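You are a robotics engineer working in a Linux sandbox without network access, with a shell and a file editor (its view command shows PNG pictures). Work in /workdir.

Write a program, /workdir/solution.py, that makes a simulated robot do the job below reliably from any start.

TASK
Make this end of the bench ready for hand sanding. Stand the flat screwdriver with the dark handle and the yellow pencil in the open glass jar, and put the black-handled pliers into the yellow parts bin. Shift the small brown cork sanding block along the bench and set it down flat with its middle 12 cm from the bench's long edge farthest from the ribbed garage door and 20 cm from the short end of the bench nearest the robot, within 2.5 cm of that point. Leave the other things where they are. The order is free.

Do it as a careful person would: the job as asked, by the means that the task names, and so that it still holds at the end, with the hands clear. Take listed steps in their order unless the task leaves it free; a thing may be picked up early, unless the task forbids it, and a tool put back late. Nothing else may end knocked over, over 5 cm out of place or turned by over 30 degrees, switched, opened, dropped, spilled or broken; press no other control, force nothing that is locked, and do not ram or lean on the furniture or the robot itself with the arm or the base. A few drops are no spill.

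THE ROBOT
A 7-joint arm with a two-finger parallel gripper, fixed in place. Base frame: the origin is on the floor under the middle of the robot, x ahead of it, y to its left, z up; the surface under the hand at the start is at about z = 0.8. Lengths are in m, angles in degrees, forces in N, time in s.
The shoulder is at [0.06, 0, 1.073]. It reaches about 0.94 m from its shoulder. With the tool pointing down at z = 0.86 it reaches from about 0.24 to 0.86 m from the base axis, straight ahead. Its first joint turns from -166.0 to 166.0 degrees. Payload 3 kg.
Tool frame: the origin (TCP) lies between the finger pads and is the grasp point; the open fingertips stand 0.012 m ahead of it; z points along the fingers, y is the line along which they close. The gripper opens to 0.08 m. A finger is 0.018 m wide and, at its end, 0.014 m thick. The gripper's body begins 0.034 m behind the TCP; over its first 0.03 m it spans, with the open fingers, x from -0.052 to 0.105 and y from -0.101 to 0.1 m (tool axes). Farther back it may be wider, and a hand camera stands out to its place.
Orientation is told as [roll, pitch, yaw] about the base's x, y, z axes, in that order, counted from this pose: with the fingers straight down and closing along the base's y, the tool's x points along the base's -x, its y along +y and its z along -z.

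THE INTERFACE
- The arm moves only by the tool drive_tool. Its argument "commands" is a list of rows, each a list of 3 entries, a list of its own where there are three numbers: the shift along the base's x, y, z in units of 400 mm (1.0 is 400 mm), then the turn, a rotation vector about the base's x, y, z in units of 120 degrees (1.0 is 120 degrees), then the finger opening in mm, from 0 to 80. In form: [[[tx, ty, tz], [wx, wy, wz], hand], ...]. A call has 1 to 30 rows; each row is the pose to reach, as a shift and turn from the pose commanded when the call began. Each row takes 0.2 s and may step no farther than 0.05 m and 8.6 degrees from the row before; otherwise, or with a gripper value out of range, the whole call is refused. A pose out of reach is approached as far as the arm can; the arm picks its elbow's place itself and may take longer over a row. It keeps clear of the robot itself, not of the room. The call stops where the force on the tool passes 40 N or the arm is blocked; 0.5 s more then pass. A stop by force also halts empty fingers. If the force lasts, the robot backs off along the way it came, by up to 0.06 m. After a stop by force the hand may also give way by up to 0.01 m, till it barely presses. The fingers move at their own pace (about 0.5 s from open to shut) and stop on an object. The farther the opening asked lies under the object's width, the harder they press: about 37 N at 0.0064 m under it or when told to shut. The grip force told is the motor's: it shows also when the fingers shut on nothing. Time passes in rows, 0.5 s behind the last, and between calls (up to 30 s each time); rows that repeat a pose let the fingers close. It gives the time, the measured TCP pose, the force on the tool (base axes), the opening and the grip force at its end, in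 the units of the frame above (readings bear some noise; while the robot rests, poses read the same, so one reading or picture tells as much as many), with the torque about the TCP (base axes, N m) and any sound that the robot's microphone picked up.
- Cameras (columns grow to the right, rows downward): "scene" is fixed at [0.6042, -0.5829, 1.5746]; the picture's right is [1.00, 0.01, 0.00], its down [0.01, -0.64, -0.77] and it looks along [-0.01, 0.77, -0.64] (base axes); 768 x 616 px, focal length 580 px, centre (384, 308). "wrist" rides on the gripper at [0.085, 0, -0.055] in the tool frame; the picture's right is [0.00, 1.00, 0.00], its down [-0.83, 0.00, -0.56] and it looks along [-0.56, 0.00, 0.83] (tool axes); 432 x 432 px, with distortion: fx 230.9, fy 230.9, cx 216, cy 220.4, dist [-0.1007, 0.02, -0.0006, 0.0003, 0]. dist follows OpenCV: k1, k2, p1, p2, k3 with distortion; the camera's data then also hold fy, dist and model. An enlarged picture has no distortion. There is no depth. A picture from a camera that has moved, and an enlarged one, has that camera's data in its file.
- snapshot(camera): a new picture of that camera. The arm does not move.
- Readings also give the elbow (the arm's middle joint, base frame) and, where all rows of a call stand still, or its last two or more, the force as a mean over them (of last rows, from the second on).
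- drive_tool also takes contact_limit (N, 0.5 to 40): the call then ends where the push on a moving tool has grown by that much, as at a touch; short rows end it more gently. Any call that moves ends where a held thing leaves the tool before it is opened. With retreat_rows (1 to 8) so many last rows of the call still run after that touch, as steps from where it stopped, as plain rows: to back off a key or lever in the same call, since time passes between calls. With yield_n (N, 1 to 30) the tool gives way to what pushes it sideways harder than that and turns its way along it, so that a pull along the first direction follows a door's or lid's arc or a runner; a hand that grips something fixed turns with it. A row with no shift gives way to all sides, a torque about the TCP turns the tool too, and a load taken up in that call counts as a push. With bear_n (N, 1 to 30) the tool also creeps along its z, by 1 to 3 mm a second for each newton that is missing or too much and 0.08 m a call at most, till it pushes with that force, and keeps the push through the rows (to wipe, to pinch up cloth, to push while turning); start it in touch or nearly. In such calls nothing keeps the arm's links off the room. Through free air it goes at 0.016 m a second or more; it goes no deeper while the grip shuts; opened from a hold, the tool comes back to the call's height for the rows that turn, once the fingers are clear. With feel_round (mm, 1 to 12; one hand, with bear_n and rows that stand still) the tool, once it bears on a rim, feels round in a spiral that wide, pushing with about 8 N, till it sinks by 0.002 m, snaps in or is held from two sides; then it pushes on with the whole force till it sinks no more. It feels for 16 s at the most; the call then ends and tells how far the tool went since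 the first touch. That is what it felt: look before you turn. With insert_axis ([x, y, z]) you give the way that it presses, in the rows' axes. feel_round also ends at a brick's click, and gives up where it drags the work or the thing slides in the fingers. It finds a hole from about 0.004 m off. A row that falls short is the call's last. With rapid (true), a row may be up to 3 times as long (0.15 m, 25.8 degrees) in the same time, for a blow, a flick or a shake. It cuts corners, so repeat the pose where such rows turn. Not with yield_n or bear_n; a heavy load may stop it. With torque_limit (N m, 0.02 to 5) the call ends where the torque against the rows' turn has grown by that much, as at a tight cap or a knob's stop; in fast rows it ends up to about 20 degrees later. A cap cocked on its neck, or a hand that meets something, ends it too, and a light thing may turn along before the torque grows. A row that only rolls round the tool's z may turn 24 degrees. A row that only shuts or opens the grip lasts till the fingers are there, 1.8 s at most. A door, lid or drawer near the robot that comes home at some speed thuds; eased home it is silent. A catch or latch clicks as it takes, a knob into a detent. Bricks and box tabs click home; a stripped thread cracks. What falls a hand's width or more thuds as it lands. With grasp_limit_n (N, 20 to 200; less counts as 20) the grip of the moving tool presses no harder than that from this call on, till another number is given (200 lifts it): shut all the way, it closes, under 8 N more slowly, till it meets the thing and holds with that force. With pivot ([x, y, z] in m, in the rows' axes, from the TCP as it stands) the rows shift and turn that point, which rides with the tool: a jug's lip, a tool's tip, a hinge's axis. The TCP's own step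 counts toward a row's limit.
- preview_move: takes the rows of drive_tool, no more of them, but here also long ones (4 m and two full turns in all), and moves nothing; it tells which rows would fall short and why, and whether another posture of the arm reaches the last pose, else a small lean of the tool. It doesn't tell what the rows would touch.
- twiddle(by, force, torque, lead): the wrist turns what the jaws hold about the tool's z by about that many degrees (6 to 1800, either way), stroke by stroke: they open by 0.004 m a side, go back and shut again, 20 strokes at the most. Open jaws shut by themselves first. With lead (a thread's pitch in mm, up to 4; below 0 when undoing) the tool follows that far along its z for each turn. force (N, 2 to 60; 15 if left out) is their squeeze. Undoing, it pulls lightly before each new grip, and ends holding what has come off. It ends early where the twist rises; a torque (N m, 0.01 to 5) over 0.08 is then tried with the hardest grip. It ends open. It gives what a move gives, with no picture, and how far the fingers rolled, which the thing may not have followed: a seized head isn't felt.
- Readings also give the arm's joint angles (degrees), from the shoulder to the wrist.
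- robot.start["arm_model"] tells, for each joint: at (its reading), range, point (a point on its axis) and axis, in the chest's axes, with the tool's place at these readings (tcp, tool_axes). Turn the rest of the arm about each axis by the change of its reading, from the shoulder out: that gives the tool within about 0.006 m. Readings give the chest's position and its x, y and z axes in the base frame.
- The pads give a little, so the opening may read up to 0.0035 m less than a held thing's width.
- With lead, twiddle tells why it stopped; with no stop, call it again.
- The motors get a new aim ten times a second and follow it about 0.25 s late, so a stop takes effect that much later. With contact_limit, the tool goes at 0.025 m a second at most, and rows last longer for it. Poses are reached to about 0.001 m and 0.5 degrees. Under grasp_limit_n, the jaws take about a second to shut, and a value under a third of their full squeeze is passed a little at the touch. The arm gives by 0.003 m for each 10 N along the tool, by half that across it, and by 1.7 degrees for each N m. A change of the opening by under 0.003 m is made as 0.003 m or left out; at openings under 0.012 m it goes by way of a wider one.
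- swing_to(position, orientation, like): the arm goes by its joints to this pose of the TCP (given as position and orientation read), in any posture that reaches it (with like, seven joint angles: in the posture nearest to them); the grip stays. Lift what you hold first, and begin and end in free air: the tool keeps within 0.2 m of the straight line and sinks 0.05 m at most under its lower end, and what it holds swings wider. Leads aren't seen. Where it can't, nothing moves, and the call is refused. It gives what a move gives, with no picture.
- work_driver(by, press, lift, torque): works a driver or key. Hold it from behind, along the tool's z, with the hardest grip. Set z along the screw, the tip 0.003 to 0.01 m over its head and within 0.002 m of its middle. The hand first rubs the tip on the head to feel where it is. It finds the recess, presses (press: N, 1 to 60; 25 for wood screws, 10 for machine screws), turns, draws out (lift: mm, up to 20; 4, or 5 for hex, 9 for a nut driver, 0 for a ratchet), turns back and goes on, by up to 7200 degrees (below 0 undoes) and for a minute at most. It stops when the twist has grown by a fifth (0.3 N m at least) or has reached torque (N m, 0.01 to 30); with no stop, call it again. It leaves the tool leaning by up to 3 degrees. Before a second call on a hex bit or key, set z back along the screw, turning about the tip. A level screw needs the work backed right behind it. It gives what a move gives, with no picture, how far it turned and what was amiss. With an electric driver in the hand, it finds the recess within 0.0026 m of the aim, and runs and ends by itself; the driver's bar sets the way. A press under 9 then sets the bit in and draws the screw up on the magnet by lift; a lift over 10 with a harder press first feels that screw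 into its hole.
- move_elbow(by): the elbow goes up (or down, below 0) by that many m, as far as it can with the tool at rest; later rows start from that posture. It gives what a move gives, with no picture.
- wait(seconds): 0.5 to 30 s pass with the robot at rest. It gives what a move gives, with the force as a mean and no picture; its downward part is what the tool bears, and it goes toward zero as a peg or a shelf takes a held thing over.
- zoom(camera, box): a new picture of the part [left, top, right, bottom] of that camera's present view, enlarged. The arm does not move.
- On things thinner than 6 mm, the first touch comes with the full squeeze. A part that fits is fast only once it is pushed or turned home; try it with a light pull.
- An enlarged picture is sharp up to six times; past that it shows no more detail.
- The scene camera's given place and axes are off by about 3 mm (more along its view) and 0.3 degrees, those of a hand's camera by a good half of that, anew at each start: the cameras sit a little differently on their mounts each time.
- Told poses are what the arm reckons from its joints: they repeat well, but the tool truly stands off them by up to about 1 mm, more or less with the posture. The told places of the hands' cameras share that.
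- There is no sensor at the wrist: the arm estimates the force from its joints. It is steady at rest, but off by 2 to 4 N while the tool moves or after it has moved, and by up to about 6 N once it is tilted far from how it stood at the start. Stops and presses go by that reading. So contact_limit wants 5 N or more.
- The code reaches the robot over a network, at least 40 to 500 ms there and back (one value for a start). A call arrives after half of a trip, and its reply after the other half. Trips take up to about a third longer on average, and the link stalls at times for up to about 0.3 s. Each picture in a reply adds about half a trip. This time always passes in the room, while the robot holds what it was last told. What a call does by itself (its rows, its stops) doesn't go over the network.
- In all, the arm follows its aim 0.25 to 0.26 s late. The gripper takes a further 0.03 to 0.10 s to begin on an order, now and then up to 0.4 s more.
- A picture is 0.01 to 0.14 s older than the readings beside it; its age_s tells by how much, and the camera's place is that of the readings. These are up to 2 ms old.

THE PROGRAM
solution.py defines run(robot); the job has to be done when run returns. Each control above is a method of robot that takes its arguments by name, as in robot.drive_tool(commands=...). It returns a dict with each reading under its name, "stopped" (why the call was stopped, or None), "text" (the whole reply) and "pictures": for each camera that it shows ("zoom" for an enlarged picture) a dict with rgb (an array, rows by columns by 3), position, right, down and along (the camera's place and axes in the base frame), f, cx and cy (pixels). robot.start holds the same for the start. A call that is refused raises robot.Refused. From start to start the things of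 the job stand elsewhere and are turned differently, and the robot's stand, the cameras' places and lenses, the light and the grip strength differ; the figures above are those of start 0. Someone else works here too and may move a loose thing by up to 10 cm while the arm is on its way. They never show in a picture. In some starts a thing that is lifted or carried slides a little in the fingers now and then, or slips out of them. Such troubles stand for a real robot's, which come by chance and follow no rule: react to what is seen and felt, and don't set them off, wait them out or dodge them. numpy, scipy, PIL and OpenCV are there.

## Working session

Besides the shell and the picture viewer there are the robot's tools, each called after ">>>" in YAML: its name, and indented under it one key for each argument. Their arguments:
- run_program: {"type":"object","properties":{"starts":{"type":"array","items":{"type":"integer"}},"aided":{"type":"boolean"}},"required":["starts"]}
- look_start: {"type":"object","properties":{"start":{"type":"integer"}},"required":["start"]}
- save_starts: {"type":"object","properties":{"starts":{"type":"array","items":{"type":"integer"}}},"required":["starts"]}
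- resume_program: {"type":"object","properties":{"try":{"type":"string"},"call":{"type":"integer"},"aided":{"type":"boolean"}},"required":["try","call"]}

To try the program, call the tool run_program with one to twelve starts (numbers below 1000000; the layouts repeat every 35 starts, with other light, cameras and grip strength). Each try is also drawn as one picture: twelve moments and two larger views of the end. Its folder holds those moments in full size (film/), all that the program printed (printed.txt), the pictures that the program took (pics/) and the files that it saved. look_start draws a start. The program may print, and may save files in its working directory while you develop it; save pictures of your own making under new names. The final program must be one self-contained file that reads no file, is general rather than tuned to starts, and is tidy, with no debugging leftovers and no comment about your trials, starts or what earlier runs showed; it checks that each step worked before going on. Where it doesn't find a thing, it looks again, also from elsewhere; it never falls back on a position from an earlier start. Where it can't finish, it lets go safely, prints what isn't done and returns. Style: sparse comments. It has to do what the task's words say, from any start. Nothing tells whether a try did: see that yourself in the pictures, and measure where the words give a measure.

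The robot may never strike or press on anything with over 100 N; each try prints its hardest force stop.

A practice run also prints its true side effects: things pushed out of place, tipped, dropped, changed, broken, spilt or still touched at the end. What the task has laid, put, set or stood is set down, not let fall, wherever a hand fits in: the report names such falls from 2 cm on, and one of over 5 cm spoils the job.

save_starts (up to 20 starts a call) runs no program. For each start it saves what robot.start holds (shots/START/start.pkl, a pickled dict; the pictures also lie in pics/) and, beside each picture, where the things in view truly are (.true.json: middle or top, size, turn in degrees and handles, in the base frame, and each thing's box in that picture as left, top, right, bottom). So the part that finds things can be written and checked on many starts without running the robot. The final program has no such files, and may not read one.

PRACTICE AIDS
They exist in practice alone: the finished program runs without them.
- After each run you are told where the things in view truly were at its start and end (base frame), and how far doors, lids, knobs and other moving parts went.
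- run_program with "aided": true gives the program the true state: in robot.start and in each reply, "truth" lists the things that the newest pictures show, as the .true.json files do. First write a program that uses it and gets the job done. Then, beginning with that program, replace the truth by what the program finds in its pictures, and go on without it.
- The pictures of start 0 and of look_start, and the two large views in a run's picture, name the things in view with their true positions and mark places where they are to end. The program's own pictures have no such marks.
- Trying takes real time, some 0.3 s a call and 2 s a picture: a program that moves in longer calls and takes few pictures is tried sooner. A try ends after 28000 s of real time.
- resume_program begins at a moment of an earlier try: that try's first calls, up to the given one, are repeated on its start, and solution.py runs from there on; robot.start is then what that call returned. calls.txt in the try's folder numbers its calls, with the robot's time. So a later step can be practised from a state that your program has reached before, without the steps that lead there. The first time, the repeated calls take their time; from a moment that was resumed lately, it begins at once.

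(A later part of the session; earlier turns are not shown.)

```bash
cd /workdir && cat src/d_plan.py src/e_view.py
```

```text
# ---------------------------------------------------------------- planning

TOOLS = {tool.name: tool for tool in (PENCIL, SCREWDRIVER, PLIERS)}
CONTAINERS = {"pencil": "jar", "screwdriver": "jar", "pliers": "bin"}
HELD_WIDTHS = {"pencil": (0.003, 0.011), "screwdriver": (0.018, 0.036), "pliers": (0.018, 0.062), "block": (0.054, 0.074)}
OPEN_TO_TAKE = {"pencil": 0.026, "screwdriver": 0.05, "pliers": 0.076, "block": 0.08}
OPEN_TO_LEAVE = {"pencil": 0.014, "screwdriver": 0.046, "pliers": 0.066, "block": 0.08}
TRAVEL_HEIGHT = 0.18
PIVOT = np.radians(7)


def body_points(name, grow=0.0):
    if name in TOOLS:
        return TOOLS[name].points(grow)
    x, y = BLOCK_LENGTH / 2 + grow, BLOCK_WIDTH / 2 + grow
    return tapered_box([(0, -x, x, -y, y), (BLOCK_HEIGHT, -x, x, -y, y)], 0.01)


def resting(name):
    return TOOLS[name].resting if name in TOOLS else np.eye(4)


def half_length(name):
    return TOOLS[name].reach if name in TOOLS else BLOCK_LENGTH / 2


def loaded_hand(name, hold):
    return np.vstack([hand_points(OPEN_TO_LEAVE[name]), apply(np.linalg.inv(hold), body_points(name))])


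def holds(name, stations, tilts, skews=(0,), offsets=(0,)):
    """Tool poses in the frame of a lying thing, for pads at the stations and fingers leaning by the tilts."""
    station, tilt, skew, offset, flip = combos(stations, np.radians(tilts), np.radians(skews), offsets, (0, np.pi))
    corner = 0.0085 * np.cos(tilt) + 0.009 * np.abs(np.sin(tilt))
    middle = {"pencil": 0, "screwdriver": 0.012, "pliers": 0, "block": 0.015}[name]
    pads = shift(station, offset, np.maximum(middle, corner + 0.001))
    poses = pads @ turn("z", skew) @ turn("y", -tilt) @ turn("z", flip) @ frame(TOOL_DOWN, PAD_Z * UP)
    return np.linalg.inv(resting(name)) @ poses


# Holds by one end reach down into a container; holds near the middle carry a thing from place to place.
END_HOLDS = {
    "pencil": np.vstack([holds("pencil", [-0.059], [0, 20, 32, 45]), holds("pencil", [0.048], [-32, -45])]),
    "screwdriver": holds("screwdriver", [-0.075], [-15, 0, 15, 30, 42]),
    "pliers": holds("pliers", [-0.066], [0, 15, 30, 42]),
}
LEVEL_HOLDS = {
    "pencil": holds("pencil", [0, -0.03, 0.03, -0.055, 0.05], [0, -20, 20, -40, 40], [0, -20, 20]),
    "screwdriver": holds("screwdriver", [-0.045, -0.08, -0.012], [0, -20, 20, -40, 40], [0, -15, 15]),
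    "pliers": np.vstack([holds("pliers", [-0.015, -0.04, -0.07], [0, -20, 20, -40, 40], [0, -10, 10]),
                         holds("pliers", [0.05], [0, -20, 20, -40, 40], [0, -15, 15], [0, -0.017, 0.017])]),
    "block": holds("block", [0, -0.022, 0.022, -0.042, 0.042], [0, -15, 15, -30, 30, -43, 43], [0, -9, 9, -16, 16]),
}


def pads_of(hold):
    return hold[:3, 3] + PAD_Z * hold[:3, 2]


def tilt_of(hold):
    return np.arctan2(hold[0, 2], -hold[2, 2])


def swung(hold, angle):
    """The hold after the thing has turned between the pads; a positive angle lowers its working end."""
    return shift(*pads_of(hold)) @ turn("y", -angle) @ shift(*-pads_of(hold)) @ hold


def aligned(hold):
    """The hold after a tool has lined itself up between the closing pads."""
    x, y, z = pads_of(hold)
    return shift(x, 0, z) @ turn("z", np.arctan(hold[0, 1] / hold[1, 1])) @ shift(-x, -y, -z) @ hold


def easing(places, hold, tip, steeper, pivot):
    """Tool poses that set a thing's tip down and then lower the rest of it round the tip, to places @ hold.

    On the way the thing's slope lessens by steeper, and it turns between the pads by pivot."""
    lead = np.sign(tip) * PIVOT
    share = np.linspace(1, 0, 7).reshape((-1,) + (1,) * (places.ndim - 2))
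    poses = places @ shift(tip) @ turn("y", share * (steeper + lead)) @ shift(-tip) @ swung(hold, share * (pivot + lead))
    return shift(z=0.008 * share ** 4) @ poses


def jar_places(name, hold):
    """Poses of a tool standing on the jar's floor, and how far its middle would sink from each."""
    bearing, lean, foot = combos(np.radians(np.arange(0, 360, 12)), np.radians([-21, -16, -8, 0, 6, 12, 17, 21]),
                                 span(-0.024, 0.024, 0.006))
    end = -np.sign(hold[0, 3])
    poses = (turn("z", bearing) @ shift(foot, 0, JAR_FLOOR + 0.001) @ turn("y", np.pi / 2 - lean)
             @ turn("z", (end < 0) * np.pi) @ shift(-end * TOOLS[name].reach))
    return poses, 0.075 * (np.cos(lean) - np.cos(0.55)) + 0.05 * np.abs(foot)


def bin_places():
    """Poses of the pliers with the nose on the bin's floor, their slopes, and how far their middle would sink."""
    bearing, slope, x, y, roll = combos(np.radians(np.arange(0, 360, 15)),
                                        np.radians([27, 30, 33, 37, 42, 48, 55, 62, 70]),
                                        span(-0.08, 0.08, 0.02), span(-0.04, 0.04, 0.02), np.radians([-32, -16, 0, 16, 32]))
    noses = shift(x, y, BIN_FLOOR + 0.003) @ turn("z", bearing)
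    poses = noses @ turn("y", slope) @ turn("x", roll) @ shift(-PLIERS.reach)
    handles = np.abs(apply(noses, [(-0.16, 0, 0)])[:, 0, :2]) + 0.02
    leaning = np.clip((handles - [BIN_LENGTH / 2, BIN_WIDTH / 2]).max(1), 0, 0.08)
    return poses, slope, poses[:, 2, 3] + 0.05 * np.hypot(*poses[:, :2, 3].T) + 0.015 * np.abs(roll) + 0.3 * leaning


def cheapest(cost, extra):
    """The least of cost + extra(indices), and its index; extra is worked out only while it can matter."""
    best, order = (np.inf, None), np.argsort(cost)
    for batch in np.split(order, np.arange(200, len(order), 200))[:15]:
        if not len(batch) or cost[batch[0]] >= best[0] - 0.2:
            break
        total = cost[batch] + extra(batch)
        best = least(best, (total.min(), batch[np.argmin(total)]))
    return best


def least(*plans):
    return min(plans, key=lambda plan: plan[0])


class Planner:
    """Chooses holds and tool poses. Costs are in centimetres of fall, or what is judged as bad as that."""

    def __init__(self, kinematics):
        self.kinematics = kinematics
        self.bench = None
        self.things = {}
        self.standing = {}
        self.clutter = Terrain()
        self.failures = []
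        self.margin = 0.011

    def terrain(self, without=None, close=None):
        """Everything but one thing, with a margin; a narrow one round the thing that is being worked on."""
        terrain = Terrain()
        for name, pose in self.things.items():
            side, top = (0.004, 0.004) if name == close else (self.margin, 0.7 * self.margin)
            if name == without:
                continue
            if name in TOOLS:
                terrain.add_tool(pose, TOOLS[name], 0.4 * side, 0.4 * top)
            elif name == "block":
                terrain.add_boxes(pose, BLOCK_BOXES, 0.4 * side, 0.4 * top)
            elif name == "jar":
                terrain.add_ring(pose, 0, JAR_RADIUS, JAR_FLOOR)
                terrain.add_ring(pose, JAR_MOUTH - side, JAR_RADIUS + self.margin, JAR_HEIGHT + top)
            else:
                terrain.add_boxes(pose, BIN_BOXES if name == "bin" else SANDER_BOXES, side, top)
        if "screwdriver" in self.standing:
            terrain.add_tool(self.things["jar"] @ self.standing["screwdriver"], SCREWDRIVER, self.margin, 0.01)
        return terrain

    def canopy(self):
        """The level above which the hand may travel."""
        canopy = Terrain(TRAVEL_HEIGHT)
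        if "sander" in self.things:
            canopy.add_boxes(self.things["sander"], SANDER_BOXES, 0.04, 0.03)
        if "screwdriver" in self.standing:
            canopy.add_ring(self.things["jar"], 0, 0.13, 2 * SCREWDRIVER.reach + 0.025)
        return canopy

    def mark_clutter(self, grid, bare):
        """Treat whatever is neither bare bench nor a known thing as a low obstacle."""
        known = self.terrain()
        near = ndimage.binary_dilation(known.heights[known.cells(grid.points)] > BENCH_Z + 0.001, iterations=14)
        blobs = ndimage.binary_dilation(ndimage.binary_opening(~bare & ~near, iterations=4), iterations=12) & ~near
        self.clutter = Terrain()
        self.clutter.heights[self.clutter.cells(grid.points[blobs])] = BENCH_Z + 0.035
        self.clutter.heights = ndimage.maximum_filter(self.clutter.heights, 3)

    def on_bench(self, points, margin):
        local = apply(np.linalg.inv(self.bench), points)
        return (local[..., 0] > margin) & (np.abs(local[..., 1]) < BENCH_WIDTH / 2 - margin)

    def fits(self, terrain, poses, points):
        """Which of the tool poses are within reach and clear of everything."""
        free = (self.kinematics.stretch(poses) < FULL_STRETCH) & (poses[:, 2, 2] < -0.1)
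        for some in (points[::9], points):
            free[free] = terrain.gap(poses[free], some) > 0
        return free

    def posture(self, terrain, poses, points):
        """Cost of the arm's posture at the poses, and on the way up from them to travel height."""
        q, cost = self.kinematics.solve(poses)
        cost[terrain.clearance(self.kinematics.links(q)) < 0.012] = np.inf
        from_column = np.linalg.norm(apply(poses, HAND_BODY[::5])[..., :2] - self.kinematics.shoulder[:2], axis=-1)
        cost += np.where(from_column.min(1) < 0.14, np.inf, 20 * np.maximum(0, 0.2 - from_column.min(1)))
        good = np.isfinite(cost)
        if good.any():
            lift = np.maximum(0, -self.canopy().gap(poses[good], points))
            top = self.kinematics.raised(poses[good], lift)
            drawn = np.linalg.norm((top - poses[good])[:, :2, 3], axis=1)
            way = self.kinematics.raised(poses[good][drawn > 0], span(0.15, 1, 0.15)[:, None] * lift[drawn > 0])
            drawn[drawn > 0] += np.where(terrain.gap(way, points).reshape(len(way), -1).min(0) < 0, np.inf, 0)
            cost[good] = np.maximum(cost[good], self.kinematics.solve(top, q[good])[1]) + 10 * drawn
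        for failure in self.failures:
            distance, angle = apart(failure, poses)
            cost += 2.5 * ((distance < 0.03) & (angle < 0.25))
        return cost

    def reaching(self, name, poses, terrain):
        """Cost of bringing the open hand down to each of the poses."""
        cost = np.full(len(poses), np.inf)
        points = hand_points(OPEN_TO_TAKE[name])
        free = self.fits(terrain, poses, points)
        if free.any():
            cost[free] = self.posture(terrain, poses[free], points) + 1.5 * (self.clutter.gap(poses[free], HAND_BODY) < 0)
        return cost

    def taking(self, name, options):
        return self.reaching(name, self.things[name] @ options, self.terrain(close=name))

    def into_jar(self, name, hold):
        """Cost and way of standing a tool in the jar: tip through the middle of the mouth, then as deep as can be."""
        terrain = self.terrain(name, "jar")
        poses, settle = jar_places(name, hold)
        poses, cost = self.things["jar"] @ poses, 100 * settle
        if name == "screwdriver" and "pencil" in self.standing:
            pencil = apply(self.things["jar"] @ self.standing["pencil"], body_points("pencil"))
            handle = apply(poses, [(-0.02, 0, 0)])[:, 0]
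            cost += 60 * np.maximum(0, 0.035 - np.linalg.norm((handle - pencil[pencil[:, 2].argmax()])[:, :2], axis=1))
        tools = shift(z=-0.004) @ poses @ hold
        gap = np.maximum(0, -terrain.gap(tools, hand_points(OPEN_TO_LEAVE[name])))
        tools = shift(z=gap) @ tools
        tips = tools @ np.linalg.inv(hold) @ shift(-np.sign(hold[0, 3]) * TOOLS[name].reach)
        entries = shift(*(self.things["jar"] @ shift(z=JAR_HEIGHT - 0.01) - tips)[:, :3, 3].T) @ tools
        ways = np.array([entries, shift(z=0.03) @ tools, tools])
        fits = (gap < 0.045) & (self.kinematics.stretch(ways).max(0) < FULL_STRETCH) & (tools[:, 2, 2] < -0.1)
        fits[fits] = terrain.gap(shift(z=0.012) @ poses[fits], body_points(name, 0.003)) > 0
        cost, k = cheapest(np.where(fits, cost + 150 * gap, np.inf), lambda some: np.maximum(
            self.posture(terrain, entries[some], loaded_hand(name, hold)),
            self.posture(terrain, tools[some], hand_points(OPEN_TO_LEAVE[name]))))
        return cost, None if k is None else ways[:, k]

    def into_bin(self, hold, hang, may_sag):
        """Cost and last stretch of the way that lays the pliers in the bin; they sag at slopes under hang."""
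        terrain, hand = self.terrain("pliers", "bin"), hand_points(OPEN_TO_LEAVE["pliers"])
        body = body_points("pliers", 0.003)[::3]
        places, slopes, settle = bin_places()
        places = self.things["bin"] @ places
        steeper = np.maximum(PIVOT, hang - slopes)
        best = (np.inf, None)
        sags, pivots = ([0, 20, 40] if may_sag else [0], [7, 22, 37, 55]) if hang else ([0], [7])
        for sag, pivot in zip(*np.radians(combos(sags, pivots))):
            first, last = swung(hold, sag), swung(hold, sag - pivot)
            cost = 100 * settle + sag + 0.3 * pivot
            k = np.flatnonzero((cost < best[0]) & ((sag == 0) | (steeper > PIVOT)))
            k = k[self.fits(terrain, places[k] @ last, hand)]
            k = k[terrain.gap(shift(z=0.012) @ places[k], body) > 0]
            ways = easing(places[k], last, PLIERS.reach, steeper[k], pivot)
            fits = terrain.gap(shift(z=0.004) @ ways[0] @ np.linalg.inv(first), body) > 0
            for poses in ways[:-1:2]:
                fits[fits] = self.fits(terrain, poses[fits], hand)
            total, at = cheapest(np.where(fits, cost[k], np.inf), lambda some: np.maximum(
                self.posture(terrain, ways[0, some], loaded_hand("pliers", first)),
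                self.posture(terrain, ways[-1, some], hand)))
            if total < best[0]:
                best = (total, ways[:, at])
        return best

    def putting(self, name, hold, hang=0.0, may_sag=False):
        return self.into_bin(hold, hang, may_sag) if name == "pliers" else self.into_jar(name, hold)

    def free_places(self, name, around):
        """Poses on the bench, round the given points, at which the thing could lie, and the cost of each."""
        x, y, angle = combos(span(-0.12, 0.12, 0.04), span(-0.12, 0.12, 0.04), np.radians(np.arange(0, 360, 20)))
        poses = np.vstack([flat(point[0] + x, point[1] + y, angle) for point in around])
        near, far = (body_points(name, grow)[::3] * [1, 1, 0] + 0.0015 * UP for grow in (0.012, 0.035))
        terrain = self.terrain(name)
        poses = poses[self.on_bench(apply(poses, near), 0.025).all(1) & (terrain.gap(poses, near) > 0)]
        cost = 4 * (self.clutter.gap(poses, near) < 0) + (terrain.gap(poses, far) < 0)
        return poses @ resting(name), cost + 3 * np.linalg.norm(poses[:, :3, 3] - around[0], axis=1)

    def carrying(self, name, places, place_cost):
        """Moving a thing level to one of the places: cost, hold and place."""
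        options, terrain = LEVEL_HOLDS[name], self.terrain(name)
        skew, tilt, station, offset = np.abs(options[:, (0, 0, 0, 1), (1, 2, 3, 3)]).T
        take_cost = self.taking(name, options) + 6 * skew + 0.5 * tilt + 15 * station + 80 * offset
        best = (np.inf, None, None)
        for k in np.argsort(take_cost):
            if not len(places) or take_cost[k] + np.min(place_cost) >= best[0] - 0.05:
                break
            hold = aligned(options[k]) if name in TOOLS else options[k]
            total = take_cost[k] + place_cost + self.reaching(name, places @ hold, terrain)
            best = least(best, (total.min(), options[k], places[np.argmin(total)]))
        return best

    def laying(self, name, taken, hold, places, cost):
        """Cost, last stretch of the way, and place for laying down a thing that may have sagged since it was taken."""
        terrain, hand = self.terrain(), hand_points(OPEN_TO_TAKE[name])
        level = shift(pads_of(hold)[0] - pads_of(taken)[0]) @ taken
        sag = tilt_of(hold) - tilt_of(taken)
        if abs(sag) > PIVOT:
            ways = easing(places, level, np.sign(sag) * half_length(name), sag, sag)
        else:
            ways = shift(z=[[0.02], [0]]) @ places @ level
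        fits = terrain.gap(shift(z=0.005) @ places, body_points(name)) > 0
        for poses in ways:
            fits[fits] = self.fits(terrain, shift(z=0.003) @ poses[fits], hand)
        total, k = cheapest(np.where(fits, cost, np.inf), lambda some: np.maximum(
            self.posture(terrain, ways[0, some], hand), self.posture(terrain, ways[-1, some], hand)))
        if k is None or np.isinf(total):
            raise Trouble(f"found no room to set the {name} down")
        return np.vstack([ways[:, k], shift(z=[-0.008]) @ ways[-1, k]]), places[k]

    def for_tool(self, name, spare, may_move):
        """The hold to take a tool by, and the places to lay it first if it cannot go straight in."""
        options = END_HOLDS[name]
        put = np.array([self.putting(name, hold)[0] for hold in options])
        direct = put + self.taking(name, options)
        plan = (direct.min(), options[np.argmin(direct)], None)
        if may_move and direct.min() > put.min() + 3:
            places, cost = self.free_places(name, [spare, self.things[name][:3, 3]])
            terrain = self.terrain(name)
            cost += np.min([put[k] + self.reaching(name, places @ options[k], terrain) for k in np.argsort(put)[:4]], 0)
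            few = np.argsort(cost)[:200]
            total, hold, _ = self.carrying(name, places[few], cost[few] + 1.5)
            plan = least(plan, (total, hold, (places[few], cost[few])))
        if np.isinf(plan[0]):
            raise Trouble(f"found no way to bring the {name} into the {CONTAINERS[name]}")
        return plan[1:]

    def for_block(self, goal):
        """The hold to take the block by, and its poses at the goal; it had best lie along the bench."""
        angle = np.radians(np.arange(0, 360, 15))
        places = flat(*goal[:2], heading(self.bench) + angle)
        free = self.terrain("block").gap(shift(z=0.001) @ places, body_points("block")) > 0
        places, cost = places[free], 0.3 * np.abs(np.sin(angle[free]))
        total, hold, _ = self.carrying("block", places, cost)
        if np.isinf(total):
            raise Trouble("found no way to bring the block to its place")
        return hold, (places, cost)

    def viewpoint(self, spot, roll):
        """A tool pose from which the wrist camera looks down on a spot."""
        lean, spin, distance = combos(np.radians(span(-20, 50, 10)), roll + np.radians(span(-40, 40, 20)), (0.42, 0.48))
        poses = (shift(*spot) @ turn("z", self.kinematics.bearing(spot)) @ turn("y", -lean) @ turn("z", spin)
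                 @ shift(z=distance) @ turn("y", np.radians(15)) @ frame(TOOL_DOWN, 0) @ shift(*-CAMERA[:3, 3]))
        cost = self.kinematics.solve(poses)[1] + 3 * lean ** 2 + 0.5 * (spin - roll) ** 2
        cost += 20 * np.maximum(0, 0.3 - np.linalg.norm(poses[:, :2, 3] - self.kinematics.shoulder[:2], axis=1))
        cost[apply(poses, HAND_BODY)[..., 2].min(1) < BENCH_Z + 0.26] = np.inf
        return poses[np.argmin(cost)] if np.isfinite(cost.min()) else None

    def route(self, start, joints, goal, points):
        """Poses up from the start and across, at travel height, to above the goal."""
        canopy = self.canopy()

        def lifted(poses, seeds):
            for _ in range(2):
                poses = self.kinematics.raised(poses, np.maximum(0, -canopy.gap(poses, points)))
            q, cost = self.kinematics.solve(poses, seeds)
            low_links = np.maximum(0, -0.015 - canopy.clearance(self.kinematics.links(q)))
            return self.kinematics.raised(poses, low_links), q, cost

        ends, q, _ = lifted(np.array([start, goal]), np.vstack([joints, self.kinematics.solve(goal[None])[0]]))
        t = np.linspace(0, 1, int(np.abs(q[1] - q[0]).max() / 0.12 + apart(*ends)[0] / 0.08) + 2)[:, None]
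        seeds = q[0] + t * (q[1] - q[0])
        by_joints = self.kinematics.forward(seeds)[0]
        by_joints[[0, -1]] = ends
        straight = by_joints.copy()
        straight[:, :3, 3] = ends[0, :3, 3] + t * (ends[1, :3, 3] - ends[0, :3, 3])
        offset = straight[:, :2, 3] - self.kinematics.shoulder[:2]
        radius = np.linalg.norm(offset, axis=1, keepdims=True)
        straight[:, :2, 3] += unit(offset) * np.maximum(0, min(radius[0, 0], radius[-1, 0], 0.38) - radius)
        path, _, cost = lifted(straight, seeds)
        if np.isinf(cost[1:-1]).any():
            path = lifted(by_joints, seeds)[0]
        heights = path[:, 2, 3]
        path[1:-1] = self.kinematics.raised(path, ndimage.maximum_filter1d(heights, 3) - heights)[1:-1]
        return path, q[1]

# ---------------------------------------------------------------- pictures

def lookup(image, pixels, border=np.nan):
    """Bilinear values at picture coordinates of any shape."""
    count = pixels.size // 2
    padded = np.full((-(-count // 1024) * 1024, 2), -9, np.float32)
    padded[:count] = np.nan_to_num(pixels.reshape(-1, 2) - 0.5, nan=-9)
    values = cv2.remap(image, padded.reshape(-1, 1024, 2), None, cv2.INTER_LINEAR, borderValue=(border,) * 4)
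    return values.reshape((-1,) + image.shape[2:])[:count].reshape(pixels.shape[:-1] + image.shape[2:])


def masked_blur(image, sigma):
    seen = np.isfinite(image)
    weight = cv2.GaussianBlur(seen.astype(np.float32), (0, 0), sigma)
    total = cv2.GaussianBlur(np.where(seen, image, 0).astype(np.float32), (0, 0), sigma)
    return np.where(seen, total / np.maximum(weight, 1e-6), np.nan)


def ramp(value, low, high):
    return np.clip((value - low) / (high - low), 0, 1)


def bump(value, middle, width):
    return np.exp(-((value - middle) / width) ** 2)


class Camera:
    """What is learnt about one camera: how it truly sits on its mount, and how the bench looks in it."""

    def __init__(self, spread):
        self.spread = spread * np.array([0.003, 0.003, 0.004, 0.005, 0.005, 0.005])
        self.error = np.zeros(6)
        self.bench_colour = np.array([0.34, 0.14], np.float32)

    @staticmethod
    def correction(error):
        return frame(Rotation.from_rotvec(error[3:]).as_matrix(), error[:3])


class View:
    def __init__(self, picture, camera):
        self.camera = camera
        self.told = frame(np.array([picture[k] for k in ("right", "down", "along")]).T, picture["position"])
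        self.told[:3, :3] = Rotation.from_matrix(self.told[:3, :3]).as_matrix()
        self.focal, self.centre = picture["f"], np.array([picture["cx"], picture["cy"]])
        self.distortion = picture.get("dist")
        self.rgb = np.asarray(picture["rgb"], np.uint8)
        self.size = np.array(self.rgb.shape[1::-1])
        self.light = np.log(cv2.GaussianBlur(self.rgb.sum(2, np.float32) + 12, (0, 0), 0.5))

    @property
    def pose(self):
        return self.told @ Camera.correction(self.camera.error)

    def project(self, points):
        pose = self.pose.astype(np.float32)
        local = (np.asarray(points, np.float32) - pose[:3, 3]) @ pose[:3, :3]
        xy = local[..., :2] / np.where(local[..., 2:] > 0.005, local[..., 2:], np.nan)
        if self.distortion is not None:
            k1, k2, p1, p2, _ = np.asarray(self.distortion, np.float32)
            x, y = xy[..., 0], xy[..., 1]
            r2 = np.minimum(x * x + y * y, 4)
            gain = 1 + k1 * r2 + k2 * r2 * r2
            xy = np.stack([x * gain + 2 * p1 * x * y + p2 * (r2 + 2 * x * x),
                           y * gain + 2 * p2 * x * y + p1 * (r2 + 2 * y * y)], -1)
        return xy * np.float32(self.focal) + self.centre.astype(np.float32)

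    def covered(self, solids, grow=0):
        """The pixels that convex solids, given by their points, cover."""
        mask = np.zeros(self.light.shape, np.uint8)
        for points in solids:
            pixels = self.project(points)
            pixels = pixels[np.isfinite(pixels).all(1)].clip(-2e4, 2e4)
            if len(pixels) > 2:
                cv2.fillConvexPoly(mask, cv2.convexHull(pixels.astype(np.int32)), 1)
        return cv2.dilate(mask, np.ones((2 * grow + 1,) * 2, np.uint8)) > 0

    def hide(self, solids):
        self.light[self.covered(solids, 3)] = np.nan

    def colour(self, sigma):
        """Yellowness and redness, which change little with the light."""
        r, g, b = np.moveaxis(cv2.GaussianBlur(self.rgb + np.float32(4), (0, 0), sigma), -1, 0)
        return np.stack([np.log((r + g) / (2 * b)), np.log(r / g)], -1)

    def cue(self, name, solids=()):
        """A picture that is about 1 higher on a material than on the bench, with the solids blanked out."""
        sigma = 0.6 if name in ("dark", "steel", "pencil", "gold") else 1.3
        yellow, red = np.moveaxis(self.colour(sigma) - self.camera.bench_colour, -1, 0)
        image = {
            "dark": lambda: -self.light - 2.2 * np.minimum(yellow, 0.3),
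            "steel": lambda: ramp(-yellow, -0.05, 0.15),
            "pencil": lambda: ramp(yellow, 0.04, 0.32) * ramp(red, 0.42, 0.28),
            "gold": lambda: np.minimum(yellow, 0.7) * 2,
            "cork": lambda: (ramp(red, 0.055, 0.11) * ramp(red, 0.26, 0.2) * ramp(yellow - 3 * red, 0.12, 0.0)
                             * ramp(yellow, 0.08, 0.16)),
            "plastic": lambda: ramp(yellow - 1.5 * np.maximum(red, 0), 0.15, 0.4),
            "glass": lambda: ramp(0.35 * yellow - red, 0.02, 0.075) * ramp(yellow, 0.3, 0.15),
            "rust": lambda: ramp(red - 0.5 * yellow, 0.05, 0.14),
            "grey": lambda: ramp(-yellow, 0.03, 0.16),
        }[name]()
        image[np.isnan(self.light) | self.covered(solids)] = np.nan
        return image

    def sample(self, image, points):
        return lookup(image, self.project(points))

    def sharpness(self, points):
        """Pixels per millimetre, capped where more is of no use."""
        return np.minimum(self.focal / 1000 / np.linalg.norm(points - self.pose[:3, 3], axis=-1), 1.2)

    def overlooks(self, pose):
        """Whether the view is steep enough to tell where a thing lies; the fixed camera's always is."""
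        return self.distortion is None or unit(self.pose[:3, 3] - pose[:3, 3])[2] > 0.55

    def sees(self, points):
        return np.isfinite(self.sample(self.light, points))


class Grid:
    """Cells in a level plane; rows run along the frame's y and columns along its x."""

    def __init__(self, pose, xs, ys, cell):
        self.pose, self.cell = pose, cell
        self.xs, self.ys = np.arange(*xs, cell), np.arange(*ys, cell)
        x, y = np.meshgrid(self.xs, self.ys)
        self.points = apply(pose, np.stack([x, y, np.zeros_like(x)], -1)).astype(np.float32)

    def index(self, points):
        local = apply(np.linalg.inv(self.pose), points)
        return (local[..., :2] - [self.xs[0], self.ys[0]]) / self.cell

    def texture(self, view):
        sigma = 0.4 * self.cell * view.focal / (view.pose[2, 3] - BENCH_Z + 0.2)
        light = masked_blur(view.sample(masked_blur(view.light, sigma), self.points), 0.6)
        return np.clip(light - masked_blur(light, 4), -0.25, 0.25)


def polish(score, pose, moves, steps, rounds):
    """Pattern search; moves turns rows of offsets into transforms of the pose."""
    offsets = np.stack(combos(*[(0, -1, 1) if step else (0,) for step in steps]), 1) * steps
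    for size in rounds:
        for _ in range(6):
            poses = moves(pose, offsets * size)
            best = np.argmax(score(poses, size))
            pose = poses[best]
            if best == 0:
                break
    return pose


def slide(pose, offsets):
    """Move a pose over the bench, along and across its own heading."""
    level = shift(*pose[:3, 3]) @ turn("z", heading(pose))
    return level @ shift(offsets[:, 0], offsets[:, 1]) @ turn("z", offsets[:, 2]) @ np.linalg.inv(level) @ pose
```

```bash
cd /workdir && cat src/f_bench.py src/g_things.py
```

```text
# ---------------------------------------------------------------- the bench

def bench_edges(step):
    """Points on the end and the two long edges, with inward normals.

    The bench frame stands in the middle of the short end, with x running up the bench."""
    across, along = span(-0.41, 0.41, step), span(0.01, 0.8, step)
    points = [(0, y, 0) for y in across] + [(x, k * BENCH_WIDTH / 2, 0) for k in (-1, 1) for x in along]
    normals = [(1, 0, 0)] * len(across) + [(0, -k, 0) for k in (-1, 1) for _ in along]
    return np.array(points), np.array(normals, float)


def chipboard(view, grid):
    """From 1 where a view shows something bright, warm and flecked every way like the bench top, to -1."""
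    slopes = np.array(np.gradient(masked_blur(view.light, 1)))
    dy, dx = slopes * np.minimum(1, 0.05 / (np.hypot(*slopes) + 1e-6))
    xx, yy, xy = (masked_blur(product, 4) for product in (dx * dx, dy * dy, dx * dy))
    flecks = np.maximum(0, (xx + yy) / 2 - np.hypot((xx - yy) / 2, xy))
    bright = np.exp(masked_blur(view.light, 1.5)) * ramp(view.colour(2)[..., 0], 0.1, 0.2)
    image = np.log(1e-3 + bright * flecks ** 0.25)
    image = 2 * ramp(image - np.nanpercentile(image, 93), -0.9, -0.45) - 1
    return view.sample(image.astype(np.float32), grid.points)


def find_bench(views):
    """The end of the bench next to the robot: chipboard inside three edges and none outside them."""
    grid = Grid(flat(0, 0), (-1.8, 1.8), (-1.8, 1.8), 0.01)
    layers = np.array([chipboard(view, grid) for view in views])
    wood = (np.nansum(layers, 0) / np.maximum(np.isfinite(layers).sum(0), 1)).astype(np.float32)
    middle, half = (len(grid.xs) / 2,) * 2, int(round(BENCH_WIDTH / 2 / grid.cell))
    x, y = np.meshgrid(grid.xs, grid.ys)
    outside = np.hypot(np.maximum(x, 0), np.maximum(np.abs(y) - BENCH_WIDTH / 2, 0))
    allowed = (outside > 0.05) & (outside < 0.7) & (x > -1.1)
    best = (-np.inf, None)
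    for degrees in np.arange(0, 360, 1.5):
        turned = cv2.warpAffine(wood, cv2.getRotationMatrix2D(middle, degrees, 1), wood.shape)

        def mean(x0, x1, y0, y1):
            box = cv2.blur(turned, (x1 - x0, y1 - y0), anchor=(0, 0), borderType=cv2.BORDER_CONSTANT)
            return np.roll(box, (-y0, -x0), (0, 1))

        def beside(length, width):
            return sum(mean(0, length, *sorted((k * half, k * (half + width)))) for k in (-1, 1))

        edges = 1.5 * (mean(0, 8, -half, half) - mean(-8, 0, -half, half)) + beside(90, -8) - beside(90, 8)
        score = edges + 4 * mean(0, 140, -half, half) - 3 * mean(-30, 0, -half, half) - 2 * beside(130, 50)
        at = np.unravel_index(np.argmax(np.where(allowed, score, -np.inf)), score.shape)
        if score[at] > best[0]:
            best = (score[at], flat(0, 0, np.radians(degrees)) @ shift(x[at], y[at]))
    return best[1]


def fit_bench(views, bench):
    """Refine the bench frame on the step in brightness at its edges."""
    points, normals = bench_edges(0.008)

    def score(poses, size):
        at, inward = apply(poses, points), normals @ np.swapaxes(poses[:, :3, :3], 1, 2)
        total = np.zeros(len(poses))
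        for view in views:
            side_hidden = ((view.pose[:3, 3] - apply(bench, points)) * (normals @ bench[:3, :3].T)).sum(-1) > -0.02
            reach = 0.0015 + 0.001 * size
            step = view.sample(view.light, at + reach * inward) - view.sample(view.light, at - reach * inward)
            total += (np.nan_to_num(step).clip(-0.2, 0.6) * view.sharpness(at) * (0.3 + side_hidden)).sum(1)
        return total

    return polish(score, bench, slide, (0.001, 0.001, 0.002), (12, 6, 3, 1.5, 0.7))


def door_side(views, bench):
    """The side of the bench, as a sign of y, beyond which the most ribs run along it."""
    ribs = {}
    for side in (-1, 1):
        grid = Grid(bench, (-0.3, 1.5), sorted((0.46 * side, 1.2 * side)), 0.005)
        counts = [0]
        for view in views:
            slope = np.gradient(masked_blur(view.sample(view.light, grid.points), 1), axis=0)
            seen = np.isfinite(slope).sum(1)
            line = np.nansum(np.clip(slope / 0.03, -1, 1), 1) / np.maximum(seen, 80)
            counts.append(ndimage.label(line > 0.5)[1] + ndimage.label(line < -0.5)[1])
        ribs[side] = sum(sorted(counts)[-3:])
    if abs(ribs[1] - ribs[-1]) < 6:
        return None
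    return max(ribs, key=ribs.get)


def stereo_pairs(views):
    return [(i, j) for j in range(len(views)) for i in range(j)
            if np.linalg.norm(views[i].pose[:3, 3] - views[j].pose[:3, 3]) > 0.08]


def calibrate(views, bench):
    """Find how each camera sits on its mount, so that all views agree on the grain of the bench."""
    grid = Grid(bench, (0, 0.8), (-BENCH_WIDTH / 2, BENCH_WIDTH / 2), 0.002)
    textures = [grid.texture(view) for view in views]
    cameras = list({id(view.camera): view.camera for view in views}.values())
    size, slack = 24, 9
    matches = []
    for i, j in stereo_pairs(views):
        for r, c in zip(*combos(*[np.arange(slack, n - size - slack, size) for n in textures[0].shape])):
            patch = textures[i][r:r + size, c:c + size]
            area = textures[j][r - slack:r + size + slack, c - slack:c + size + slack]
            if not np.isfinite(patch.sum() + area.sum()):
                continue
            fit = cv2.matchTemplate(area, patch, cv2.TM_CCOEFF_NORMED)
            _, peak, _, (x, y) = cv2.minMaxLoc(fit)
            if peak > 0.65 and 0 < min(x, y) and max(x, y) < 2 * slack:
                fine = [(a - b) / (2 * (a + b - 2 * peak) - 1e-9) for a, _, b in (fit[y, x - 1:x + 2], fit[y - 1:y + 2, x])]
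                point = grid.points[r + size // 2, c + size // 2]
                offset = bench[:3, :2] @ (np.array([x, y]) + fine - slack) * grid.cell
                matches.append(((i, j), (point, point + offset)))
    if len(matches) < 30:
        return
    index, points = (np.array(column) for column in zip(*matches))
    poses = np.array([view.pose for view in views])[index]
    rays = np.einsum("...ji,...j->...i", poses[..., :3, :3], points - poses[..., :3, 3])
    told = np.array([view.told for view in views])
    owner = [cameras.index(view.camera) for view in views]
    spread = np.array([camera.spread for camera in cameras])

    def misfit(errors):
        fixes = np.array([Camera.correction(e) for e in errors.reshape(-1, 6) * spread])
        eyes = (told @ fixes[owner])[index]
        ways = np.einsum("...ij,...j->...i", eyes[..., :3, :3], rays)
        hits = eyes[..., :2, 3] + ways[..., :2] * ((BENCH_Z - eyes[..., 2, 3]) / ways[..., 2])[..., None]
        return np.r_[(hits[:, 0] - hits[:, 1]).ravel() / 0.001, errors]

    errors = np.zeros(spread.size)
    for scale in (5, 1):
        errors = optimize.least_squares(misfit, errors, loss="cauchy", f_scale=scale, max_nfev=40).x
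    if np.abs(errors).max() < 6:
        for camera, error in zip(cameras, errors.reshape(-1, 6) * spread):
            camera.error = error


def bare_bench(views, grid):
    """Cells where two views show the same grain, so that nothing can lie there."""
    textures = [grid.texture(view) for view in views]
    best = np.zeros(textures[0].shape)
    for i, j in stereo_pairs(views):
        both = 0 * textures[i] * textures[j]
        aa, bb, ab = (masked_blur(both + textures[m] * textures[n], 4) for m, n in ((i, i), (j, j), (i, j)))
        best = np.fmax(best, ab / np.sqrt(aa * bb + 4e-7))
    return best > 0.65


def learn_colours(views, grid, bare):
    for camera in {view.camera for view in views}:
        colours = np.vstack([view.sample(view.colour(1.3), grid.points[bare])[view.sees(grid.points[bare])]
                             for view in views if view.camera is camera])
        if len(colours) > 500:
            camera.bench_colour = np.median(colours, 0)


# ---------------------------------------------------------------- finding things

class Tubes:
    """A part made of balls (x, y, z, radius) that are strung along axes."""

    def __init__(self, cue, balls, axes=(1.0, 0, 0), ends=(), weight=1.0):
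        self.cue, self.weight, self.ends = cue, weight, ends
        self.points, self.radii = balls[:, :3], balls[:, 3:]
        self.axes = np.broadcast_to(axes, self.points.shape)
        self.halo = max(0.005, 0.5 * self.radii.mean())

    def edges(self, poses, eye, reach):
        """Points just inside and just outside the outline seen from the eye, by pose and side."""
        centres = apply(poses, self.points)[:, None]
        axes = (self.axes @ np.swapaxes(poses[:, :3, :3], 1, 2))[:, None]
        across = np.cross(axes, unit(centres - eye))
        end_on = np.linalg.norm(across, axis=-1, keepdims=True) < 0.35
        across = np.where(end_on, np.nan, unit(across)) * np.array([1, -1])[:, None, None]
        inside = [centres + np.maximum(self.radii - reach, 0) * across]
        outside = [centres + (self.radii + reach) * across]
        for end in self.ends:
            way = (reach + 0.002) * np.array([np.sign(end), 0, 0])
            tips = np.tile(self.points[np.abs(self.points[:, 0] - end) < 0.0021], (2, 2, 1))
            inside.append(apply(poses[:, None], tips - way))
            outside.append(apply(poses[:, None], tips + way))
        return np.concatenate(inside, 2), np.concatenate(outside, 2)

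    def distance(self, x, y):
        return np.min([np.hypot(x - p[0], y - p[1]) - r for p, r in zip(self.points, self.radii)], axis=0)


class Hull:
    """A convex part, given by its corners."""

    def __init__(self, cue, points, weight=1.0):
        self.cue, self.points, self.weight, self.halo = cue, points, weight, 0.014

    def edges(self, poses, eye, reach):
        eye = apply(np.linalg.inv(poses[0]), eye[None])[0]
        rays = self.points - eye
        ahead = unit(rays.mean(0))
        right = unit(np.cross(ahead, [0.3, 0.9, 0.1]))
        seen = rays @ np.array([right, np.cross(ahead, right)]).T / np.maximum(rays @ ahead, 1e-3)[:, None]
        outline = self.points[cv2.convexHull(seen.astype(np.float32), returnPoints=False)[:, 0]]
        inside, outside = [], []
        for a, b in zip(outline, np.roll(outline, 1, 0)):
            count = int(np.linalg.norm(b - a) / 0.005) + 1
            line = a + (np.arange(count)[:, None] + 0.5) / count * (b - a)
            across = unit(np.cross(b - a, a - eye))
            across *= reach * np.sign(across @ (a - self.points.mean(0)))
            inside.append(line - across)
            outside.append(line + across)
        return apply(poses, np.vstack(inside))[:, None], apply(poses, np.vstack(outside))[:, None]

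    def distance(self, x, y):
        planes = spatial.ConvexHull(self.points[:, :2]).equations
        return np.max([a * x + b * y + c for a, b, c in planes], axis=0)


def corners(*levels):
    return np.array([(x, y, z) for z, x0, x1, y0, y1 in levels for x in (x0, x1) for y in (y0, y1)])


def section(tool, low, high):
    return np.insert(tool.balls[(tool.balls[:, 0] >= low) & (tool.balls[:, 0] <= high)], 2, 0, axis=1)


PARTS = {
    "bin": [Hull("plastic", corners((0, -0.111, 0.111, -0.068, 0.068), (BIN_HEIGHT, -0.116, 0.116, -0.075, 0.075)))],
    "sander": [Hull("rust", corners((0.02, -0.058, 0.118, -0.055, 0.055), (0.046, -0.05, 0.116, -0.055, 0.055))),
               Hull("grey", corners((0.133, -0.014, 0.114, -0.03, 0.03), (0.164, -0.013, 0.11, -0.031, 0.031))),
               Hull("grey", corners((0.134, -0.105, -0.03, -0.015, 0.015), (0.161, -0.079, -0.02, -0.015, 0.015)), 0.5)],
    "jar": [Tubes("gold", np.c_[0.0435 * circle(48) + 0.1417 * UP, np.full(48, 0.0015)], np.cross(UP, circle(48))),
            Hull("glass", np.vstack([0.047 * circle(24) + z * UP for z in (0.004, 0.13)]))],
    "block": [Hull("cork", corners(*[(z, -0.0545, 0.0545, -0.0315, 0.0315) for z in (0, 0.027)]))],
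    "screwdriver": [Tubes("dark", section(SCREWDRIVER, -1, 0), ends=(-0.1075,)),
                    Tubes("dark", section(SCREWDRIVER, 0.01, 0.1))],
    "pliers": [Tubes("dark", section(PLIERS, -1, 0.012), ends=(-0.0865,)),
               Hull("steel", corners((0, 0.032, 0.072, -0.0125, 0.0125), (0.004, 0.032, 0.086, -0.006, 0.006)), 0.5)],
    "pencil": [Tubes("pencil", section(PENCIL, -0.059, 0.058), ends=(-0.0575, 0.057))],
}
HIDING = {"bin": [1.04 * PARTS["bin"][0].points], "block": [1.06 * PARTS["block"][0].points],
          "sander": [corners((0, *box[:4]), (box[4], *box[:4])) for box in SANDER_BOXES[:4]]}
SYMMETRIC = ("pencil", "block", "bin")
CONVINCING = {"bin": 0.35, "sander": 0.18, "jar": 0.17, "block": 0.3, "screwdriver": 0.29, "pliers": 0.29, "pencil": 0.5}
SEEN_INSIDE = {"pencil": 0.45, "screwdriver": 0.22, "pliers": 0.012}


class Finder:
    """Looks for one thing in some views, in which the tall things that may hide it are blanked out."""

    def __init__(self, name, views, others):
        self.name, self.views, self.parts = name, views, PARTS[name]
        self.weights = np.array([part.weight for part in self.parts])
        solids = [apply(pose, solid) for other, pose in others.items() if other != name
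                  for solid in HIDING.get(other, ())]
        cues = {part.cue for part in self.parts} | ({"rust", "steel"} if name == "pencil" else set())
        self.layers = [{cue: view.cue(cue, solids) for cue in cues} for view in views]

    def contrasts(self, poses, reach):
        """By part and pose: how well the outline shows, and how much of it is in sight."""
        totals, amounts = np.zeros((2, len(self.parts), len(poses)))
        for view, layer in zip(self.views, self.layers):
            sharp = view.sharpness(poses[0, :3, 3])
            for k, part in enumerate(self.parts):
                inside, outside = (view.sample(layer[part.cue], points)
                                   for points in part.edges(poses, view.pose[:3, 3], reach + 0.0006 / sharp))
                steps = np.clip(inside - outside, -0.5, 1)
                step = 0.7 * steps.min(1) + 0.3 * steps.max(1)
                totals[k] += sharp * np.nansum(step, 1) / step.shape[1]
                amounts[k] += sharp * np.isfinite(step).mean(1)
        return totals / (amounts + 0.15), amounts

    def score(self, poses, size):
        return self.weights @ self.contrasts(poses, 0.0008 * size)[0] / self.weights.sum()

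    def likeness(self, pose):
        means = self.contrasts(pose[None], 0.002)[0][:, 0]
        likeness = np.average(means, weights=self.weights) / 2 + means.min() / 2
        if self.name in TOOLS:  # unlike the edge of something long, a tool does not go on past its ends
            likeness -= 0.6 * self.contrasts(pose @ shift([-0.125, 0.125]), 0.002)[0][0].max(initial=0.15) - 0.09
        return likeness

    def in_sight(self, pose):
        return self.contrasts(pose[None], 0.002)[1].min()

    def fit(self, pose):
        """The best pose on the bench near a guess, and its likeness."""
        rounds = {"bin": (20, 10), "sander": (20, 10), "block": (9,)}.get(self.name, ()) + (4, 2, 1, 0.5)
        pose = polish(self.score, pose, slide, (0.001, 0.001, 0.01 * (self.name != "jar")), rounds)
        if self.name == "pencil":
            pose = max((pose, pose @ turn("z", np.pi)), key=self.eraser)
        return pose, self.likeness(pose)

    def eraser(self, pose):
        rubber, ferrule = (apply(pose, shift(span(*xs, 0.001))[:, :3, 3]) for xs in ((-0.073, -0.067), (-0.066, -0.059)))
        return sum(np.nansum(view.sample(layer["rust"], rubber)) + np.nansum(view.sample(layer["steel"], ferrule))
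                   for view, layer in zip(self.views, self.layers))

    def top_view(self, part, grid):
        height = (resting(self.name)[2, 3] + part.points[:, 2].mean()) * UP
        total, amount = np.zeros((2,) + grid.points.shape[:2], np.float32)
        for view, layer in zip(self.views, self.layers):
            value = view.sample(masked_blur(layer[part.cue], 1), grid.points + height)
            if part.cue == "dark":
                value = np.clip(value - masked_blur(value, 0.03 / grid.cell), 0, 0.4)
            weight = np.isfinite(value) * view.sharpness(grid.points)
            total += np.nan_to_num(value) * weight
            amount += weight
        return (total / (amount + 0.05)) ** (4 if self.name == "bin" else 1)

    def candidates(self, grid, count):
        """The poses on a grid in the bench frame at which the top view is most like the thing."""
        half = int(0.14 / grid.cell)
        x, y = np.meshgrid(*[np.arange(-half, half + 1) * grid.cell] * 2)
        matches = []
        for part in self.parts:
            image, distance = self.top_view(part, grid), part.distance(x, y)
            inside, halo = distance < 0.0005, (distance > 0.002) & (distance < 0.002 + part.halo)
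            for side in (halo & (y > 0), halo & (y < 0)) if part.cue == "dark" else (halo,):
                matches.append((image, (inside / inside.sum() - side / side.sum()).astype(np.float32)))
        on_bench = (grid.xs > 0.012) & (np.abs(grid.ys[:, None]) < BENCH_WIDTH / 2 - 0.012)
        around = np.ones((2 * int(0.015 / grid.cell) + 1,) * 2, np.uint8)
        peaks = []
        for angle in np.arange(0, 1 if self.name == "jar" else 180 if self.name in SYMMETRIC else 360, 4.0):
            spin = cv2.getRotationMatrix2D((half, half), -angle, 1)
            each = [cv2.filter2D(image, -1, cv2.warpAffine(kernel, spin, kernel.shape), borderType=cv2.BORDER_CONSTANT)
                    for image, kernel in matches]
            score = np.where(on_bench, np.mean(each, 0) + np.min(each, 0), np.float32(-9))
            r, c = np.nonzero(on_bench & (score == cv2.dilate(score, around)))
            peaks += sorted(zip(score[r, c], grid.xs[c], grid.ys[r], [angle] * len(r)))[-count:]
        peaks = np.array(sorted(peaks, reverse=True)).reshape(-1, 4)
        for _ in range(count):
            if len(peaks):
                _, x, y, angle = peaks[0]
                yield grid.pose @ shift(x, y) @ turn("z", np.radians(angle)) @ resting(self.name)
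                near = np.abs(peaks[:, 1:3] - (x, y)).max(1) < 0.03
                peaks = peaks[~near | (np.abs((peaks[:, 3] - angle + 180) % 360 - 180) > 40)]

    def search(self, bench, middle=(0.4, 0.0), reach=0.5, count=4):
        """The best pose in a square of the bench, and its likeness."""
        xs, ys = np.add.outer(middle, (-reach, reach))
        grid = Grid(bench, xs, ys, 0.002 if self.name in TOOLS or self.name == "jar" else 0.004)
        best = (None, -np.inf)
        for k, guess in enumerate(self.candidates(grid, 3 * count)):
            if k >= count and best[1] > 1.4 * CONVINCING[self.name]:
                break
            best = max(best, self.fit(guess), key=lambda found: found[1])
        return best

    def track(self, bench, known):
        """The best pose near a known one, or farther off if someone has moved the thing."""
        pose, likeness = self.fit(known)
        if likeness < 1.7 * CONVINCING[self.name]:
            far, far_likeness = self.search(bench, (np.linalg.inv(bench) @ known)[:2, 3], 0.22, 2)
            if far_likeness > likeness + 0.08 and apart(far, known)[0] < 0.16:
                pose, likeness = far, far_likeness
        if self.name == "jar":
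            pose = flat(*pose[:2, 3], heading(known))
        elif self.name in ("block", "bin") and pose[:3, 0] @ known[:3, 0] < 0:
            pose = pose @ turn("z", np.pi)
        return pose, likeness

    def in_hand(self, tool, hold):
        """The hold that the pictures show: a thing may slide between the pads, and a tool may turn there."""
        pads, known, turns = tool @ shift(z=PAD_Z), tool @ np.linalg.inv(hold), self.name in TOOLS

        def moves(pose, offsets):
            along = shift(*(offsets[:, :1] * pose[:3, 0] + offsets[:, 1:2] * pose[:3, 2]).T)
            return pads @ turn("y", offsets[:, 2]) @ np.linalg.inv(pads) @ along @ pose

        def score(poses, size):
            slid = np.linalg.norm((np.linalg.inv(poses) @ pads)[:, :3, 3] - pads_of(hold), axis=1)
            return self.score(poses, size) - 5 * slid - 0.6 * (self.name != "pliers") * apart(known, poses)[1]

        slides = span(-0.016, 0.016, 0.004)
        angles = turns * np.radians(span(-100, 100, 2))
        guesses = moves(known, np.hstack([combos([0, -0.01, 0.01], [0], angles), combos(slides, slides, [0])]).T)
        fits = np.array([polish(score, guess, moves, (0.001, 0.0007, 0.008 * turns), (3, 1.5, 0.7))
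                         for guess in (known, guesses[np.argmax(score(guesses, 4))])])
        before, after = score(known[None], 2)[0], score(fits, 2)
        best = fits[np.argmax(after)]
        sight = self.contrasts(np.array([known, best]), 0.002)[1][0].min()  # the palm may hide all but the handle
        if after.max() > max(0.2, before + 0.08, before / 0.8) and sight > 0.3:
            return np.linalg.inv(best) @ tool
        return hold

    def in_jar(self, jar):
        """How well the views show the tool leaning in the jar."""
        bearing, lean, foot, side = combos(np.radians(np.arange(0, 360, 8)), np.radians([10, 17, 23, 30]),
                                           (-0.04, -0.025), (-0.02, 0, 0.02))
        poses = (jar @ turn("z", bearing) @ shift(foot, side, JAR_FLOOR) @ turn("y", np.pi / 2 + lean)
                 @ shift(-TOOLS[self.name].reach))

        def moves(pose, offsets):
            return (pose @ shift(0, offsets[:, 0], offsets[:, 1]) @ turn("y", offsets[:, 2]) @ turn("z", offsets[:, 3]))

        fits = [polish(self.score, pose, moves, (0.001, 0.001, 0.015, 0.015), (4, 2, 1))
                for pose in poses[np.argsort(self.score(poses, 5))[-3:]]]
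        return max(((pose, self.likeness(pose)) for pose in fits), key=lambda found: found[1])

    def dark_share(self, pose):
        """The share of the bin's inside that something dark covers; what shows through its low end is left out."""
        rim = Grid(pose @ shift(z=BIN_HEIGHT), (-0.1, 0.1), (-0.06, 0.06), 0.002).points
        shares = [0.0]
        for view, layer in zip(self.views, self.layers):
            rays = rim - view.pose[:3, 3]
            lower = apply(np.linalg.inv(pose), rim + rays * (BIN_LIP - BIN_HEIGHT) / rays[..., 2:])
            plastic = np.where(np.abs(lower[..., 0]) < 0.095, view.sample(layer["plastic"], rim), np.nan)
            if view.distortion is not None and (plastic > 0.7).mean() > 0.15:
                light = view.sample(view.light, rim)
                dark = (plastic < 0.3) & (light < np.median(light[plastic > 0.7]) - 0.3)
                shares.append(dark.sum() / np.isfinite(plastic).sum())
        return max(shares)
```

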